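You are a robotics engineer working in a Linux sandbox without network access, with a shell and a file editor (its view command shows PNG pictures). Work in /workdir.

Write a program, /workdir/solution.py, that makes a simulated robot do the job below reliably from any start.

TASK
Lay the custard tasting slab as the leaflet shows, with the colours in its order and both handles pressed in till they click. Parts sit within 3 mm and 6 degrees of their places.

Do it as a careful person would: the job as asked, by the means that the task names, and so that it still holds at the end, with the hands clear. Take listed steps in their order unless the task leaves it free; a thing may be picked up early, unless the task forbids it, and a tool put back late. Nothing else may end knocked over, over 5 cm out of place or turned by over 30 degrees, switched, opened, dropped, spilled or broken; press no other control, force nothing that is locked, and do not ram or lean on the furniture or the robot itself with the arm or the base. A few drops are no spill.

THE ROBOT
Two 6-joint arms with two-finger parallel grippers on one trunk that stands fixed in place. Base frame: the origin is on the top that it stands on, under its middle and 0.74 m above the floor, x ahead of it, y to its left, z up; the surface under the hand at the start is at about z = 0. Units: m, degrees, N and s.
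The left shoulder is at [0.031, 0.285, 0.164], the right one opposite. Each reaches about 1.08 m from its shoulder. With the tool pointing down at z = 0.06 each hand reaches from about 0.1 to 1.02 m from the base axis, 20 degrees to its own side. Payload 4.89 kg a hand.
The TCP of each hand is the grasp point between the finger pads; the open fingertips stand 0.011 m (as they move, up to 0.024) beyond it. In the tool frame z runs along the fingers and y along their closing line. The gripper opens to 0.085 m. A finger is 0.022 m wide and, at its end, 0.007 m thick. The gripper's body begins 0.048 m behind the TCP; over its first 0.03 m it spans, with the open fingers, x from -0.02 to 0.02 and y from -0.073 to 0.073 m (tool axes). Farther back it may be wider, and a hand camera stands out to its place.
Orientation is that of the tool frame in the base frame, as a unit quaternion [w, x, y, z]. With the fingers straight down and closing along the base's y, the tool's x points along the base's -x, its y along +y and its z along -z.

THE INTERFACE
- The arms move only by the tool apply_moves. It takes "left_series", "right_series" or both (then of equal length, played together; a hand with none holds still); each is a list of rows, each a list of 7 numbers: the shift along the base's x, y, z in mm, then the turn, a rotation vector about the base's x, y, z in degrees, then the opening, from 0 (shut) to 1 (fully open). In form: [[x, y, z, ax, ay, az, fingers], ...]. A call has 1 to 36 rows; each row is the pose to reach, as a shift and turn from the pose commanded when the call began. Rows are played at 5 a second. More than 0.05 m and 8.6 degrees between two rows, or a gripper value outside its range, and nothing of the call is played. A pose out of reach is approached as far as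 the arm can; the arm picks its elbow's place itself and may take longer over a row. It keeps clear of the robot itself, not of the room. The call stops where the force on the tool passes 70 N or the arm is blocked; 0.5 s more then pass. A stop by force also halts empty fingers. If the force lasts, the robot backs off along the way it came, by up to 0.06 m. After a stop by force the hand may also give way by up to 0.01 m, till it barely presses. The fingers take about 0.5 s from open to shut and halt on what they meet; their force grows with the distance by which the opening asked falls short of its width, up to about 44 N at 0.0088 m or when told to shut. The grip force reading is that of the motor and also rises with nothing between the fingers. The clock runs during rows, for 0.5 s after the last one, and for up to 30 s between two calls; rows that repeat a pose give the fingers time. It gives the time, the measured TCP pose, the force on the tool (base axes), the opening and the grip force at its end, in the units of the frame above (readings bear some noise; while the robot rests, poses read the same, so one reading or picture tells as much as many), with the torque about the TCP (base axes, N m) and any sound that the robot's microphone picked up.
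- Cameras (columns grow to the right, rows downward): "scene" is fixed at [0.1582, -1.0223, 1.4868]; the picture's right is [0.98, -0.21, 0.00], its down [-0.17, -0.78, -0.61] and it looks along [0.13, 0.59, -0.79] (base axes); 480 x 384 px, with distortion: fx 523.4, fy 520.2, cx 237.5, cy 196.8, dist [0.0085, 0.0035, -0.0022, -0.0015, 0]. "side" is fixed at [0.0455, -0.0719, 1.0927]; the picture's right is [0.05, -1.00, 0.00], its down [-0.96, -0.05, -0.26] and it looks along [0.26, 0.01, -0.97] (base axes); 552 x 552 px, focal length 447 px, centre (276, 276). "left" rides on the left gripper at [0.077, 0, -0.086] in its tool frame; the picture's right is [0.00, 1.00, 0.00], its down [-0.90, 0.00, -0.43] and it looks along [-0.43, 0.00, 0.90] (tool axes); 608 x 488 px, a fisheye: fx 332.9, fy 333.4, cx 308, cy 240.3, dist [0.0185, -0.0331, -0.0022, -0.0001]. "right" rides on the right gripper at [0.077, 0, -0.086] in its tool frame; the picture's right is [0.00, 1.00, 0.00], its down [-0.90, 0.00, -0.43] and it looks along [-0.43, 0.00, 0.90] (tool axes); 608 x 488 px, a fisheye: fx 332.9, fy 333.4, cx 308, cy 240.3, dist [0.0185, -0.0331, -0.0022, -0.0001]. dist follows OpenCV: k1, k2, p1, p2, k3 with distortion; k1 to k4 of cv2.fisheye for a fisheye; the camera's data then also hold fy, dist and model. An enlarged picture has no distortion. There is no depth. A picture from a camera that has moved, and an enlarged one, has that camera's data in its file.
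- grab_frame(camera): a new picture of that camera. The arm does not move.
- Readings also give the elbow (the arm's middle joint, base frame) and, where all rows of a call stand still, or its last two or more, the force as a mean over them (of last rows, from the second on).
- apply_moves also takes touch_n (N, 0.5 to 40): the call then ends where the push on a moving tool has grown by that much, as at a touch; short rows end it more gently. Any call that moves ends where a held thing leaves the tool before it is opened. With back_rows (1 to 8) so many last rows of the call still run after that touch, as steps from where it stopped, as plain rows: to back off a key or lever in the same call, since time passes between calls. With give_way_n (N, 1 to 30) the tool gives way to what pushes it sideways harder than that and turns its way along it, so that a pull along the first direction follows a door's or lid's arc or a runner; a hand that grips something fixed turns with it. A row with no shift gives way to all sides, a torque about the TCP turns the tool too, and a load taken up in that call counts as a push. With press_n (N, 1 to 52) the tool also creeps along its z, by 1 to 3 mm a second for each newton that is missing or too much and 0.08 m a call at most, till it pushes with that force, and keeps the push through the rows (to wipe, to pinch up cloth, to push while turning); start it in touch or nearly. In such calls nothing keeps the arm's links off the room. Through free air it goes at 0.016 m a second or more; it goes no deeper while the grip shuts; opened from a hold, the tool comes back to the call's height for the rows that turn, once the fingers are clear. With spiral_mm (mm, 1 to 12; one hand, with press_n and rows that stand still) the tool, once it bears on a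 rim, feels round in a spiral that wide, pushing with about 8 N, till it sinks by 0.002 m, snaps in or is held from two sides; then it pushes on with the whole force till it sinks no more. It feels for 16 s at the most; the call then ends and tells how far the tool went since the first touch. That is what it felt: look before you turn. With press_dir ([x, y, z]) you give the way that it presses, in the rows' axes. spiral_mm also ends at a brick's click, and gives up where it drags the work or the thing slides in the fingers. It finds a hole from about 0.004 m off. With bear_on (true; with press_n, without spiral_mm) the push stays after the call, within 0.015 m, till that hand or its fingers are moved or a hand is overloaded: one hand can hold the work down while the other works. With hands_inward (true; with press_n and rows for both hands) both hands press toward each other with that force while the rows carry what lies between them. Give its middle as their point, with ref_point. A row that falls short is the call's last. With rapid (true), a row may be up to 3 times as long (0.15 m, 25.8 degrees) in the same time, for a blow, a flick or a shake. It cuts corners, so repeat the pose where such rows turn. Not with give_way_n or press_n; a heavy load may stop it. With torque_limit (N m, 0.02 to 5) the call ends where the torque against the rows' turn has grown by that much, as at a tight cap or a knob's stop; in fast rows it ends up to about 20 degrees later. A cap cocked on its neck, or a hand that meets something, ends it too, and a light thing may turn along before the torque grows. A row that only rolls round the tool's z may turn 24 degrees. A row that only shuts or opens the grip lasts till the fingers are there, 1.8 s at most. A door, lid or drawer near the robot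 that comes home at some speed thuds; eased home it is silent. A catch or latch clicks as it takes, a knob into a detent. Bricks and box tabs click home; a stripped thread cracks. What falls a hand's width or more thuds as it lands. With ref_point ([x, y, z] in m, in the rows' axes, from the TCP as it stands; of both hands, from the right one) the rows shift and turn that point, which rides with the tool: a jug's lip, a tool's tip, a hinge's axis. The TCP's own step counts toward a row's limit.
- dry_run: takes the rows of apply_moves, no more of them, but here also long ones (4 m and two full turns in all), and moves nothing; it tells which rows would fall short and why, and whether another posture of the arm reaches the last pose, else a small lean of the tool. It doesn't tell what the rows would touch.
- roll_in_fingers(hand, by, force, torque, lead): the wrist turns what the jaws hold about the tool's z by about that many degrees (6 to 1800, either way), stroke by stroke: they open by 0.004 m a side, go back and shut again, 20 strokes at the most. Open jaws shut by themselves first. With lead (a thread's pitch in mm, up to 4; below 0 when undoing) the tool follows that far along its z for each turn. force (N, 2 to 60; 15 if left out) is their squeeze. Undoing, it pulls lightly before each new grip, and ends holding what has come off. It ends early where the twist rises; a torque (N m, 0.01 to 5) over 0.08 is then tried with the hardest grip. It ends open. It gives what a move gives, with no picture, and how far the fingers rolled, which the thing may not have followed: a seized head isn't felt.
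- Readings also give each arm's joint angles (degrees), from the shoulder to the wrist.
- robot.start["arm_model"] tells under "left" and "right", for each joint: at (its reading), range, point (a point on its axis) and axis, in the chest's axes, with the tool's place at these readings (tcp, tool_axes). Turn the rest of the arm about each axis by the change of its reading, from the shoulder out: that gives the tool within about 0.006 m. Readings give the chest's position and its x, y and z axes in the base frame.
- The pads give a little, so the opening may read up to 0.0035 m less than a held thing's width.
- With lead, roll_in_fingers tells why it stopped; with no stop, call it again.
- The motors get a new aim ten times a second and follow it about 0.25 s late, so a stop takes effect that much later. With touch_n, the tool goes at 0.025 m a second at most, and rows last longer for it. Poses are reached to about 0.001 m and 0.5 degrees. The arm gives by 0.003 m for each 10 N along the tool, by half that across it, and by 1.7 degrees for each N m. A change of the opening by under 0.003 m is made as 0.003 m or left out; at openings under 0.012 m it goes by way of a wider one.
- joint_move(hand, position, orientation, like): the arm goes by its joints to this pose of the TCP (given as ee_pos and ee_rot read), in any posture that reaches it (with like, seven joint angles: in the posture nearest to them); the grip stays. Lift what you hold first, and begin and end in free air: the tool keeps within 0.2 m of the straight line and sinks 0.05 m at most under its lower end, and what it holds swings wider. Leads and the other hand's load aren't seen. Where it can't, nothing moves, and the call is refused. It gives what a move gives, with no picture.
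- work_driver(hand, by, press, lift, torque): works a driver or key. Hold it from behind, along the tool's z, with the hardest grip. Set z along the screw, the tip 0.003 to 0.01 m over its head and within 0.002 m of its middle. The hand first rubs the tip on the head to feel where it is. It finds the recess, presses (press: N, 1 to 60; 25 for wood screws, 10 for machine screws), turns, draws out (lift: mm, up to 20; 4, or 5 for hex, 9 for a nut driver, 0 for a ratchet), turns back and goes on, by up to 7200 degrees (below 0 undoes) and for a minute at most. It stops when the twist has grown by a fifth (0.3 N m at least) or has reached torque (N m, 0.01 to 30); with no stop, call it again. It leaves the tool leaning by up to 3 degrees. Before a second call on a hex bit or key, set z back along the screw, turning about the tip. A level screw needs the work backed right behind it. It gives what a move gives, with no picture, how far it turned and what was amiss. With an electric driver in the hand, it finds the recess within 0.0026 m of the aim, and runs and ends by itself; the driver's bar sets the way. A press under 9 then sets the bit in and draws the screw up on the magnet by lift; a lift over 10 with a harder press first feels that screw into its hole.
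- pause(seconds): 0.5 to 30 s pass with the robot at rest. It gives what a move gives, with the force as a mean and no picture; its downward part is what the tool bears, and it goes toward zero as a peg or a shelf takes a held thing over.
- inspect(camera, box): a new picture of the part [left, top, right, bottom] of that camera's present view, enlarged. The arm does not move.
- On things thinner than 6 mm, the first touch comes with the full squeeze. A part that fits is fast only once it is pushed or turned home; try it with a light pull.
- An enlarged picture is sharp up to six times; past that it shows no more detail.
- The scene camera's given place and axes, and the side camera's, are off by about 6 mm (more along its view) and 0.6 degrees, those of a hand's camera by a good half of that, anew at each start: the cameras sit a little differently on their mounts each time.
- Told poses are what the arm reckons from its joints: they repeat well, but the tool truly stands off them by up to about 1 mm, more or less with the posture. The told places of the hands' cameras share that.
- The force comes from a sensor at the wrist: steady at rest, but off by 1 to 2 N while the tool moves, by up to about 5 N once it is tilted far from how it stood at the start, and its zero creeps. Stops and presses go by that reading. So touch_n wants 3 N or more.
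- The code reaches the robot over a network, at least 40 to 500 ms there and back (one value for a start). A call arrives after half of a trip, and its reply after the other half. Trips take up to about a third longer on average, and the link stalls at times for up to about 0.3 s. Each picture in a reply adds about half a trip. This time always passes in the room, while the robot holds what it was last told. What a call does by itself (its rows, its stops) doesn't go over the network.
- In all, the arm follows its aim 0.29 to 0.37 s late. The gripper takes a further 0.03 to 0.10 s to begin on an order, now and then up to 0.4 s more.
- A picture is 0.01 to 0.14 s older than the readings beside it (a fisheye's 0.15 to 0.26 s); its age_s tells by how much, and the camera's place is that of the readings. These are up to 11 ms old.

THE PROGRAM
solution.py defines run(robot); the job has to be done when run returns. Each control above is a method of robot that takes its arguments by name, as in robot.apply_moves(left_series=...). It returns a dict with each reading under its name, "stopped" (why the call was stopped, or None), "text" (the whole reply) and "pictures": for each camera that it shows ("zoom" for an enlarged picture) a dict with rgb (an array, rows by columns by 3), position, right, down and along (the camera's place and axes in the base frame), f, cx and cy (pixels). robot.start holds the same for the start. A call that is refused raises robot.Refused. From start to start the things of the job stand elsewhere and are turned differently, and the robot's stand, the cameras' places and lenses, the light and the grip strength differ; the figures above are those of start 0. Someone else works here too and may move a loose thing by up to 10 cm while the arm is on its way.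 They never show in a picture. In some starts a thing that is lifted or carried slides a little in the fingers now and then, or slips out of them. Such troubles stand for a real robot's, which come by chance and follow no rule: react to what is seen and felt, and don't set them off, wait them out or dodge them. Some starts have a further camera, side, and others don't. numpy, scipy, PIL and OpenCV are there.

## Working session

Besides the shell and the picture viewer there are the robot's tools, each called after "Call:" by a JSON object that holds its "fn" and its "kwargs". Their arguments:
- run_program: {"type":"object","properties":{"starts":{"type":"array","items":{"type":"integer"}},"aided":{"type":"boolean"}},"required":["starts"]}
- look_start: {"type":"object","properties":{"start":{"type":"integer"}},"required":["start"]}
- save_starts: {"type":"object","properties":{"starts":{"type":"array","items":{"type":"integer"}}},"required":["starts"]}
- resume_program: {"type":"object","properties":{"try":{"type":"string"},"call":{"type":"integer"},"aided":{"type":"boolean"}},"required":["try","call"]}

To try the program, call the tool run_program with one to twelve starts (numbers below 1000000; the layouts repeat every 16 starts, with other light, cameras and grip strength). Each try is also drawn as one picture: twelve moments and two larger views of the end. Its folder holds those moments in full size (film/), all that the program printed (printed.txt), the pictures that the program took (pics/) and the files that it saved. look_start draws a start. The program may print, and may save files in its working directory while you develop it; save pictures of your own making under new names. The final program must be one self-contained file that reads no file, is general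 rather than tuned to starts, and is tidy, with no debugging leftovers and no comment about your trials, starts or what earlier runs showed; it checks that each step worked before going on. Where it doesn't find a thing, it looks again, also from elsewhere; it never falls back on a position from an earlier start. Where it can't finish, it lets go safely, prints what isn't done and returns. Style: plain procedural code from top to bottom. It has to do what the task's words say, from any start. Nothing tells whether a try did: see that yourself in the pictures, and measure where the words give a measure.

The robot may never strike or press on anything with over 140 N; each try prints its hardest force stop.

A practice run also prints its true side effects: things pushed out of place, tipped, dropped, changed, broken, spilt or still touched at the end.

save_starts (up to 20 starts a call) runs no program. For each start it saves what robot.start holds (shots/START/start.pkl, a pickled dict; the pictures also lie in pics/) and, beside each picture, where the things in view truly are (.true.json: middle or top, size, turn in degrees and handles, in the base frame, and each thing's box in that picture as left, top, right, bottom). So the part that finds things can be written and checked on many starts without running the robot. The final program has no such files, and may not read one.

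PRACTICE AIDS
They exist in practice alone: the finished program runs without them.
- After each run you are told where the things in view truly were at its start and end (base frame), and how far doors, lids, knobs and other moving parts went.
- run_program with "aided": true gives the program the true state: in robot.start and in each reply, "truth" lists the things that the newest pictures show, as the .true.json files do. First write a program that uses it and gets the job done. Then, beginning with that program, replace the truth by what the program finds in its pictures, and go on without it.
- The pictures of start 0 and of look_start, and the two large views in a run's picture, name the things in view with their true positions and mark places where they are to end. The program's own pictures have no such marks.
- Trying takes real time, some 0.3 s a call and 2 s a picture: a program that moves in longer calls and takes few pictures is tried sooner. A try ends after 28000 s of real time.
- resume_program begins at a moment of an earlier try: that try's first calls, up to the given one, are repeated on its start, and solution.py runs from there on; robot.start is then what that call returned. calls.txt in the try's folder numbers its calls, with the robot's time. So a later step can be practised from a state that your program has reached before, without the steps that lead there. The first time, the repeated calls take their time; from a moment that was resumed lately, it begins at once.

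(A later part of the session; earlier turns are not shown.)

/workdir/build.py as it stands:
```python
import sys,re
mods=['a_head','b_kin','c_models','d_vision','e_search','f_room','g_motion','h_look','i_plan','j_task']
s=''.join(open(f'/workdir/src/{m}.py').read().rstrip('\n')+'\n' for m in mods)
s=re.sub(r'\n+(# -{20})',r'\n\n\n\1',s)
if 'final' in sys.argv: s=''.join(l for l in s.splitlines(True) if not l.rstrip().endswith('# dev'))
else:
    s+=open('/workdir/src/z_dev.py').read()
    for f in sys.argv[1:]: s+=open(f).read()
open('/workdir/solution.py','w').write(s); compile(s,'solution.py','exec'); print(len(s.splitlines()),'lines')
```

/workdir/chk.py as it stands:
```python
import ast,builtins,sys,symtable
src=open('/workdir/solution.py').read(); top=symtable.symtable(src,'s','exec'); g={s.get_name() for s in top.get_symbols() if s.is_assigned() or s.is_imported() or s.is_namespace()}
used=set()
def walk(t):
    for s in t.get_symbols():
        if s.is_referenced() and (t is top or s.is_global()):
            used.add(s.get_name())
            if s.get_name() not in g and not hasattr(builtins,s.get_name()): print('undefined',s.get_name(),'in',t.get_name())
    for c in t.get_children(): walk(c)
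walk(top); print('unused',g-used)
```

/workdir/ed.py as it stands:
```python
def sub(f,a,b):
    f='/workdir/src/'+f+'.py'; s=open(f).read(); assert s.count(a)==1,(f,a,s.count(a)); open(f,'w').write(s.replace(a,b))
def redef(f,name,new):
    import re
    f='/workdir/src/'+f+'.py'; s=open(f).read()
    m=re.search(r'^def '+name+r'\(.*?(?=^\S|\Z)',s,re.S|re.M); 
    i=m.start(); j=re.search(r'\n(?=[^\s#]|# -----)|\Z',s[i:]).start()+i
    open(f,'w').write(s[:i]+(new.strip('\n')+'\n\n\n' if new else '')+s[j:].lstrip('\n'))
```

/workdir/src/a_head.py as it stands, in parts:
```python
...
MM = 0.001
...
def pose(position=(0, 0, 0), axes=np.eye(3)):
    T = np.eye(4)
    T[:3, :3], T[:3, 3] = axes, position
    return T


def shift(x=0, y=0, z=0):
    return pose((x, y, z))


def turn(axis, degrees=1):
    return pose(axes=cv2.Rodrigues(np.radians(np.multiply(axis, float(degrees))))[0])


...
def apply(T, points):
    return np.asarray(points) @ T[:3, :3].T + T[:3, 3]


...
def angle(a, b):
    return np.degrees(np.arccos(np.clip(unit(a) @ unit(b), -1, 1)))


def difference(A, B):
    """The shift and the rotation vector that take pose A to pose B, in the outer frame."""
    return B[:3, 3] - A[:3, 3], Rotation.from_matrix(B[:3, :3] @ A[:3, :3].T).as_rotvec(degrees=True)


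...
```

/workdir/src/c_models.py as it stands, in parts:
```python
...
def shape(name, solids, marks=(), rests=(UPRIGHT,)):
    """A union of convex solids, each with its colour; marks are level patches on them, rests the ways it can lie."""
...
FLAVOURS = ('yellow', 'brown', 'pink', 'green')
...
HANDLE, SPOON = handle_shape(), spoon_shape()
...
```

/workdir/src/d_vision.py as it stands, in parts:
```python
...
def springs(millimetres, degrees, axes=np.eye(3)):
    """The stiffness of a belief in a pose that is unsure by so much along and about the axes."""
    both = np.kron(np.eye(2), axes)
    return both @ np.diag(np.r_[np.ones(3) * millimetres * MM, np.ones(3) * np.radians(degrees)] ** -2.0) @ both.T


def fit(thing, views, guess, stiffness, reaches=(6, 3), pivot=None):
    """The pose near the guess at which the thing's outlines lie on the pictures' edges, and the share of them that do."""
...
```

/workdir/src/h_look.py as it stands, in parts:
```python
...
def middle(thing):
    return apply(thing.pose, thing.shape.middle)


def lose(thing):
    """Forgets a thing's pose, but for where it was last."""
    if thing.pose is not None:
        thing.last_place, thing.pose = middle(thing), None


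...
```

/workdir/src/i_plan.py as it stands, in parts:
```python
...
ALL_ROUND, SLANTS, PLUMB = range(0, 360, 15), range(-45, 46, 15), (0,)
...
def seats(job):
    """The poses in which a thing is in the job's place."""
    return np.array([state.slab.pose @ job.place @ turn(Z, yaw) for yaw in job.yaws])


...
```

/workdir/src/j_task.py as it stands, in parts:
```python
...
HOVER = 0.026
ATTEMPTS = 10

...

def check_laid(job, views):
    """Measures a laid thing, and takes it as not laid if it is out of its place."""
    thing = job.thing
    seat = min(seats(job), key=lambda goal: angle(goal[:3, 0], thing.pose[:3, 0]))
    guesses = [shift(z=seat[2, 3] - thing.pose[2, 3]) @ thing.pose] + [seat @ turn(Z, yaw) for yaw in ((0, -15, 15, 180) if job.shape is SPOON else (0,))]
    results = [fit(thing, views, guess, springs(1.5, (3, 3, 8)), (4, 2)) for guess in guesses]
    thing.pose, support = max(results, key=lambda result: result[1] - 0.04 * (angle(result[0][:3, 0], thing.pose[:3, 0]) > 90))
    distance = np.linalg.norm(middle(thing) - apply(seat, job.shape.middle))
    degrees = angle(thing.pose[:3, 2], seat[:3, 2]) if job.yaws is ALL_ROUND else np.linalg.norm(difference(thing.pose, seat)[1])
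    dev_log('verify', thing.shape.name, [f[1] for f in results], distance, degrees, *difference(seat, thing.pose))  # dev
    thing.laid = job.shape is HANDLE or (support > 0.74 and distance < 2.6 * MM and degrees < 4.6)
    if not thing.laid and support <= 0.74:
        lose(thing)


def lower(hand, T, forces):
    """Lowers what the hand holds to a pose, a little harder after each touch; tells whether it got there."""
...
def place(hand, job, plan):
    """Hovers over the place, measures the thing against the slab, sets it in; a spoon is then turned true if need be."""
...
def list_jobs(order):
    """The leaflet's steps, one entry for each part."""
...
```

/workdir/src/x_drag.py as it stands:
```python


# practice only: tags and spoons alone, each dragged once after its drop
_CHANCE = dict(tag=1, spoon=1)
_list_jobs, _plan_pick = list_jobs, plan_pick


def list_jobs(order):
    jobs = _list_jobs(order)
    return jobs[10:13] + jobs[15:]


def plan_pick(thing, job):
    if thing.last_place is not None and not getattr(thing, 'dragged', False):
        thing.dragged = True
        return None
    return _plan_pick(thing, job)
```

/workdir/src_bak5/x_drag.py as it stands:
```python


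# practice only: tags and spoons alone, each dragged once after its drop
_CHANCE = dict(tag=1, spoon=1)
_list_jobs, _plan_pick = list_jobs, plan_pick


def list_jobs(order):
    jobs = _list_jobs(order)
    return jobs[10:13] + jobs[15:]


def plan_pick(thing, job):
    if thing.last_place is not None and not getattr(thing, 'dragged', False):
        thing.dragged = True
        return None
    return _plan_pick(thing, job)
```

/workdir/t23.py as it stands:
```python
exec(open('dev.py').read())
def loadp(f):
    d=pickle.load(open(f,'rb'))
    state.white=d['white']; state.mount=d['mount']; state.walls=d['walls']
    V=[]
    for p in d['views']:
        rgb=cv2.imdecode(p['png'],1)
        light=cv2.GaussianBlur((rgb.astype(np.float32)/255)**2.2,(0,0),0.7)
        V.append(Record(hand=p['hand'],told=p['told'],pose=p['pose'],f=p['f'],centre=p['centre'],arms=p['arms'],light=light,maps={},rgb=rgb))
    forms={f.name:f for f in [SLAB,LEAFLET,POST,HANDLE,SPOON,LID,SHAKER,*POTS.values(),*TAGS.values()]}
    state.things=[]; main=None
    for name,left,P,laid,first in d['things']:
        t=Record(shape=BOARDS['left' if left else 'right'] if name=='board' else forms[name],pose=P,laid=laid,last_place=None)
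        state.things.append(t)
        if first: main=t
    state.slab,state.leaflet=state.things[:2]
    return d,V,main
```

View /workdir/v/m.png

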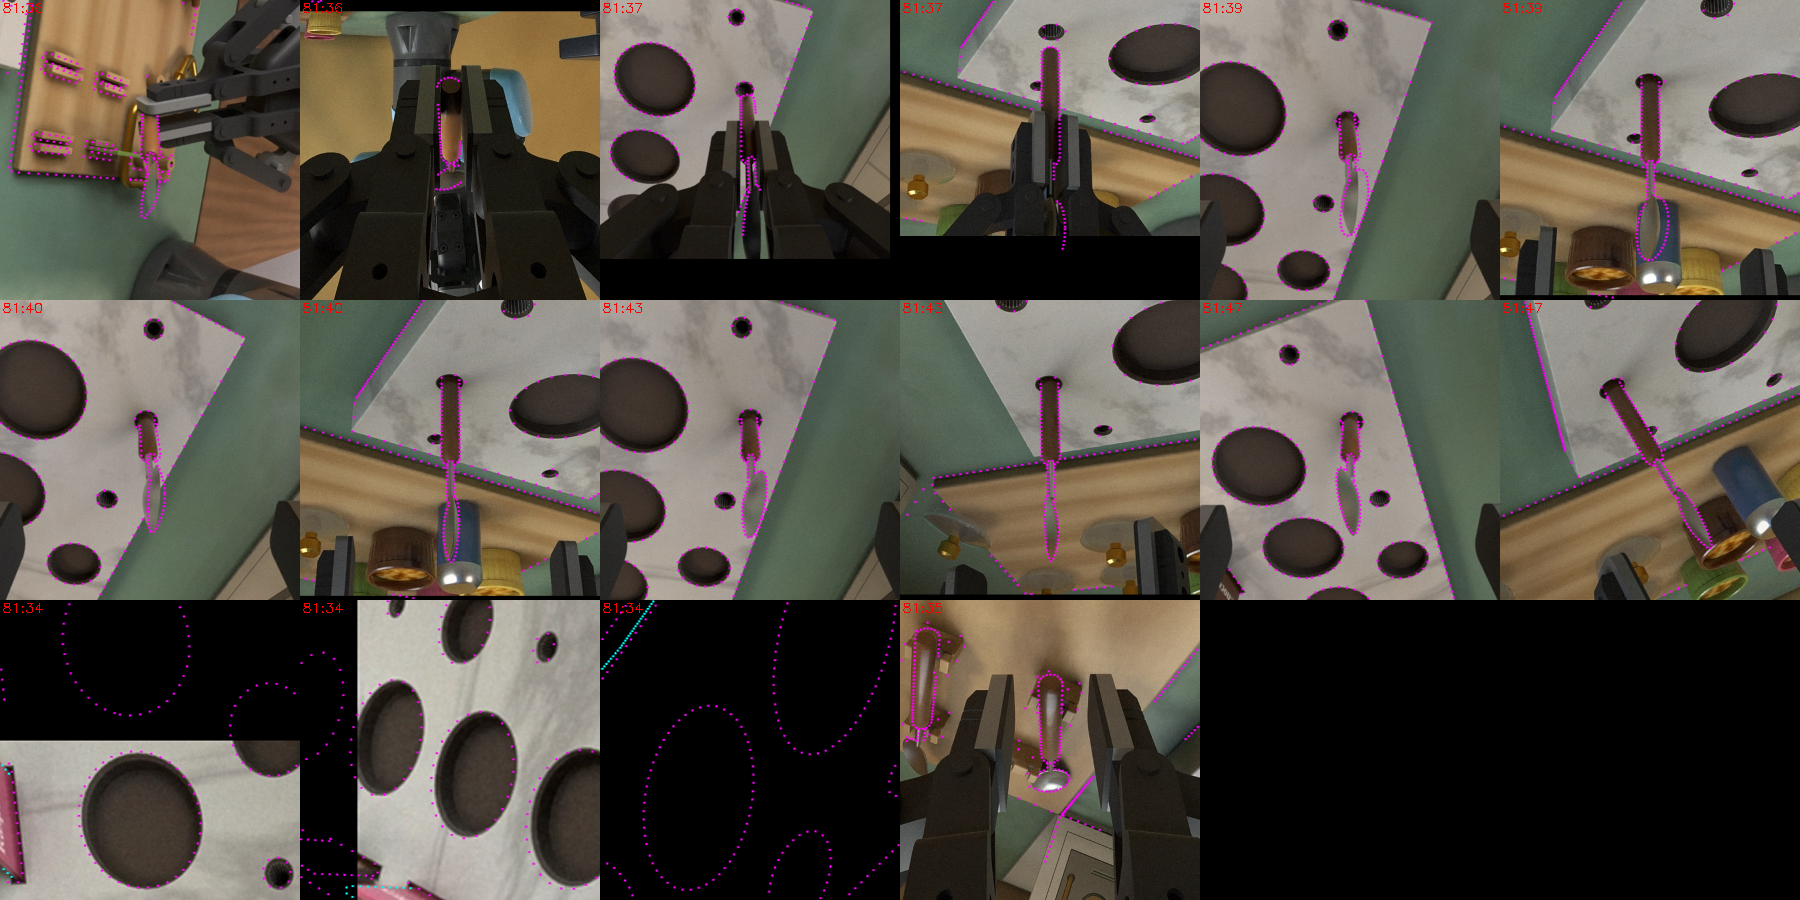

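```bash
cd /workdir && cat > t49.py <<'E'
exec(open('t23.py').read())
dev_log=lambda *a:None
fs=sorted(glob.glob('runs/01[45]_start*/*_done_spoon.pkl'))
for f in fs:
    d,V,t=loadp(f)
    jobs=[j for j in list_jobs(FLAVOURS) if j.shape is SPOON]
    if t.pose is None: continue
    job=min(jobs,key=lambda j:np.linalg.norm(seats(j)[0,:3,3]-t.pose[:3,3])); seat=seats(job)[0]
    R=[[fit(t,V,seat@turn(Z,y+k),springs(1.5,(3,3,8)),rs) for y in (0,-15,15)] for rs in ((4,2),(7,3)) for k in (0,180)]
    b=[max(r,key=lambda x:x[1]) for r in R]
    print(f[14:20],'%4.0f'%difference(seat,t.pose)[1][2],' '.join('%.2f(%3.0f)'%(x[1],difference(seat@turn(Z,180*(i%2)),x[0])[1][2]) for i,x in enumerate(b)),end=' |\n' if fs.index(f)%2 else ' | ',flush=True)
E
OMP_NUM_THREADS=1 OPENBLAS_NUM_THREADS=1 python t49.py
```

```text
64/135    6 0.95(  6) 0.88(  7) 0.95(  6) 0.86(  7) | 64/138   -1 0.97( -2) 0.82(  1) 0.96( -1) 0.81( -1) |
64/146    4 0.93(  5) 0.85(  8) 0.94(  5) 0.87(  5) | 64/153  162 0.90(-20) 0.94(-19) 0.91(-20) 0.94(-19) |
64/156    1 0.94(  1) 0.88(  4) 0.94(  1) 0.89(  6) | 64/163   38 0.92( 38) 0.83( 19) 0.92( 38) 0.78( 16) |
64/166    5 0.97(  5) 0.88(  2) 0.97(  5) 0.86( 18) | 64/169    8 0.96(  8) 0.86(  9) 0.96(  8) 0.89(  9) |
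64/172    3 0.98(  3) 0.87( 16) 0.98(  2) 0.86( 16) | 64/177   -1 0.93( -1) 0.84( -0) 0.93( -0) 0.84(  0) |
65/072    9 0.91(  9) 0.89(  8) 0.91(  9) 0.88(  8) | 65/075    4 0.96(  4) 0.88(  2) 0.97(  3) 0.89(  3) |
65/100   -1 0.94(  3) 0.83(  1) 0.94(  3) 0.84(  2) | 66/187    4 0.91(  4) 0.86(  6) 0.92(  4) 0.83(  5) |
66/192   -7 0.98( -7) 0.91(  2) 0.98( -7) 0.87( -9) | 66/195   -1 0.97( -1) 0.89( -2) 0.98( -1) 0.89( -2) |
66/200   -6 0.96( -6) 0.84( -8) 0.97( -6) 0.87( -8) | 66/203    2 0.97(  2) 0.88(  3) 0.98(  2) 0.88(  2) |
66/207   -6 0.97( -5) 0.86( -5) 0.97( -6) 0.86( -5) | 66/210    2 0.98(  1) 0.90( 12) 0.97(  2) 0.90( 12) |
67/226    2 0.95(  2) 0.85(  3) 0.95(  2) 0.84(  3) | 67/241   -0 0.96(  1) 0.89(  1) 0.96( -0) 0.90(  1) |
67/245   -1 0.95( -1) 0.91( -1) 0.95( -1) 0.91( -1) | 68/087  175 0.85(  8) 0.95( -6) 0.86( -4) 0.95( -5) |
68/090   12 0.90( 14) 0.87( 14) 0.90( 14) 0.87( 13) | 68/097   -1 0.94( -1) 0.84(  7) 0.95( -1) 0.83(  7) |
68/101    2 0.94(  2) 0.85(-11) 0.94(  2) 0.82(-10) | 68/106    3 0.95(  3) 0.82(  2) 0.97(  2) 0.83(  2) |
69/077    1 0.96(  1) 0.85( -9) 0.96(  1) 0.83(-11) | 69/084 -170 0.85(  1) 0.93( 11) 0.86( 13) 0.94( 10) |
69/087   11 0.91( 11) 0.81( 11) 0.91( 12) 0.80(  9) | 69/090   -2 0.97( -2) 0.88( -2) 0.97( -2) 0.87( -3) |
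69/096   -1 0.97( -1) 0.87( -0) 0.97( -1) 0.88( -0) | 69/100    1 0.97(  0) 0.88( -6) 0.96(  1) 0.89( -5) |
70/084   -8 0.96( -8) 0.89( -9) 0.96( -7) 0.88( -9) | 70/087    2 0.98(  3) 0.85( -8) 0.99(  2) 0.87(  2) |
70/092    3 0.91(  3) 0.80( -8) 0.93(  3) 0.83(-10) | 70/100    1 0.95(  2) 0.85( -9) 0.95(  1) 0.86(-10) |
70/107    3 0.93(  2) 0.85(  3) 0.91(  2) 0.87(  3) | 71/181   12 0.92( 12) 0.86( 11) 0.92( 12) 0.88( 12) |
71/184   -4 0.97( -4) 0.87( -6) 0.97( -4) 0.88( -6) | 71/189   -0 0.95( -1) 0.85( -1) 0.95( -0) 0.86( 10) |
71/199    2 0.96(  1) 0.83(-11) 0.97(  1) 0.85(-10) | 71/218   -0 0.96(  0) 0.89(  1) 0.96( -0) 0.89(  1) |
73/182    2 0.96(  2) 0.82( -5) 0.96(  1) 0.80(  3) | 73/196   -1 0.96( -1) 0.85( 10) 0.96( -1) 0.87( -3) |
73/200   -1 0.92( -1) 0.85(  0) 0.93( -1) 0.86( -0) | 74/095   -0 0.97( -0) 0.84(-12) 0.97( -0) 0.85(-12) |
74/100    2 0.97(  2) 0.89(  2) 0.97(  2) 0.89(  1) | 74/104    3 0.95(  3) 0.81(  4) 0.96(  3) 0.86(-11) |
74/110 -177 0.85(  1) 0.96(  3) 0.86(  1) 0.97(  2) | 74/113   -1 0.97( -1) 0.93( -0) 0.96( -1) 0.90( -1) |
76/074   -9 0.95( -9) 0.86(-10) 0.95( -9) 0.83( -9) | 76/077   -1 0.96( -1) 0.84(-18) 0.95( -1) 0.84(-18) |
76/082   -1 0.94( -1) 0.83( -3) 0.95( -1) 0.84( -3) | 76/089   -0 0.95(  0) 0.80(  0) 0.95( -0) 0.80( -8) |
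80/039    2 0.95(  3) 0.88(  3) 0.95(  3) 0.86(  3) | 80/048    2 0.96(  1) 0.91(  5) 0.96(  2) 0.91(  5) |
80/056    2 0.98(  2) 0.84(  1) 0.97(  2) 0.84(  1) | 80/064    5 0.96(  5) 0.84(  6) 0.96(  5) 0.83(  5) |
80/065    0 0.96(  1) 0.88(  1) 0.96(  0) 0.87(  1) | 81/039  -10 0.76( 10) 0.83(  7) 0.76(-14) 0.84(  7) |
81/040   16 0.78(  5) 0.81( 15) 0.75(  5) 0.81( 15) | 81/043  175 0.90( -5) 0.94( -5) 0.89( -5) 0.94( -6) |
81/047    2 0.95(  2) 0.81( -7) 0.95(  1) 0.86( -1) | 81/050   -3 0.95( -3) 0.85( -3) 0.95( -3) 0.85( -3) |
81/051   -0 0.95( -0) 0.83( -1) 0.94( -0) 0.84( -1) | 81/059    6 0.95(  6) 0.89(  7) 0.94(  6) 0.89(  6) |
81/060    0 0.94(  0) 0.89(  2) 0.94(  0) 0.89(  3) | 81/072    4 0.98(  5) 0.87( 14) 0.97(  5) 0.88(  7) |
81/073    1 0.95( -1) 0.87(  2) 0.94(  1) 0.85( -9) | 81/081   -3 0.98( -3) 0.86(  8) 0.99( -3) 0.85(  8) |
81/082   -0 0.97( -1) 0.80( 14) 0.96( -0) 0.81( -7) | 
```

```bash
cd /workdir && cat > p14.py <<'E'
from ed import *
redef('j_task','check_laid','''
def check_laid(job, views):
    """Measures a laid thing, and takes it as not laid if it is out of its place."""
    thing = job.thing
    seat = min(seats(job), key=lambda goal: angle(goal[:3, 0], thing.pose[:3, 0]))
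    yaws, least_support = ((0, -15, 15, 165, 180, 195), 0.82) if job.shape is SPOON else ((0,), 0.74)
    guesses = [shift(z=seat[2, 3] - thing.pose[2, 3]) @ thing.pose] + [seat @ turn(Z, yaw) for yaw in yaws]
    results = [fit(thing, views, guess, springs(1.5, (3, 3, 8)), (4, 2)) for guess in guesses]
    thing.pose, support = max(results, key=lambda result: result[1] - 0.015 * (angle(result[0][:3, 0], thing.pose[:3, 0]) > 90))
    distance = np.linalg.norm(middle(thing) - apply(seat, job.shape.middle))
    degrees = angle(thing.pose[:3, 2], seat[:3, 2]) if job.yaws is ALL_ROUND else np.linalg.norm(difference(thing.pose, seat)[1])
    dev_log('verify', thing.shape.name, [f[1] for f in results], distance, degrees, *difference(seat, thing.pose))  # dev
    thing.laid = job.shape is HANDLE or (support > least_support and distance < 2.6 * MM and degrees < 4.6)
    if not thing.laid and support <= least_support:
        lose(thing)
''')
sub('j_task','ATTEMPTS = 10','ATTEMPTS = 12')
E
python p14.py; sed -i 's/dragged once/pushed once/' src/x_drag.py; python chk.py; cat t7.py | head -20; cat t9.py | head -20
```

```text
unused {'run'}
from dev import *
cal=pickle.load(open('cal.pkl','rb'))
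def setup(s):
    state.mount={h:cal[s,h][0] for h in HANDS}; V=loadviews(s); state.things=[]
    for h in HANDS:
        P=apply(cal[s,h][1],SLAB.probes['marble'][0][SLAB.probes['marble'][1][:,2]>.9])
        L=np.vstack([sample(v.light,project(v,P)[None])[0] for v in V if v.hand==h and v.tag=='slab']); state.white[h]=np.log(np.nanmedian(L,0)+.003)
    return V
PAL={'wood':(90,140,190),'table':(90,110,60),'marble':(255,255,255),'dark':(0,0,0),'paper':(180,200,210),'gold':(0,170,255),'custard':(0,100,255),'yellow':(0,255,255),'brown':(20,40,110),'pink':(255,0,255),'green':(0,255,0),'blue':(255,0,0),'steel':(255,200,150),'glass':(170,170,170)}
def classim(v):
    M=np.array([colour_map(v,c) for c in TINTS]); return (np.array([PAL[c] for c in TINTS])[M.argmax(0)]).astype(np.uint8)
if __name__=='__main__':
    ims=[]
    for s in (33,18,22,25,26,30):
        V=setup(s); t0=time.time(); ims+=[classim(V[5]),classim(V[14])]; print(time.time()-t0)
    mont(ims,4,'v/m.png',.72)
from t7 import *
R=pickle.load(open('found.pkl','rb')); SH={s.name:s for s in [HANDLE,SPOON,LID,SHAKER,*POTS.values(),*TAGS.values()]}
def restore(s):
    V=setup(s); state.things=[Record(shape=BOARDS[h] if n=='board' else SH[n],pose=T,hand=h) for n,h,T in R[s]]; return V
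if __name__=='__main__':
  ims=[]
  for a in sys.argv[2:]:
    s,k=map(int,a.split(':')); V=restore(s); t=[t for t in state.things if sys.argv[1] in t.shape.name][k]
    for v in [v for v in V if v.hand==t.hand and v.tag in('board','wide')]: ims.append(draw(v,[t],(apply(t.pose,t.shape.middle),min(.2,t.shape.radius*1.15),380)))
  mont(ims,4,'v/m.png')
```

```bash
cd /workdir && python build.py
```

```text
1877 lines
```

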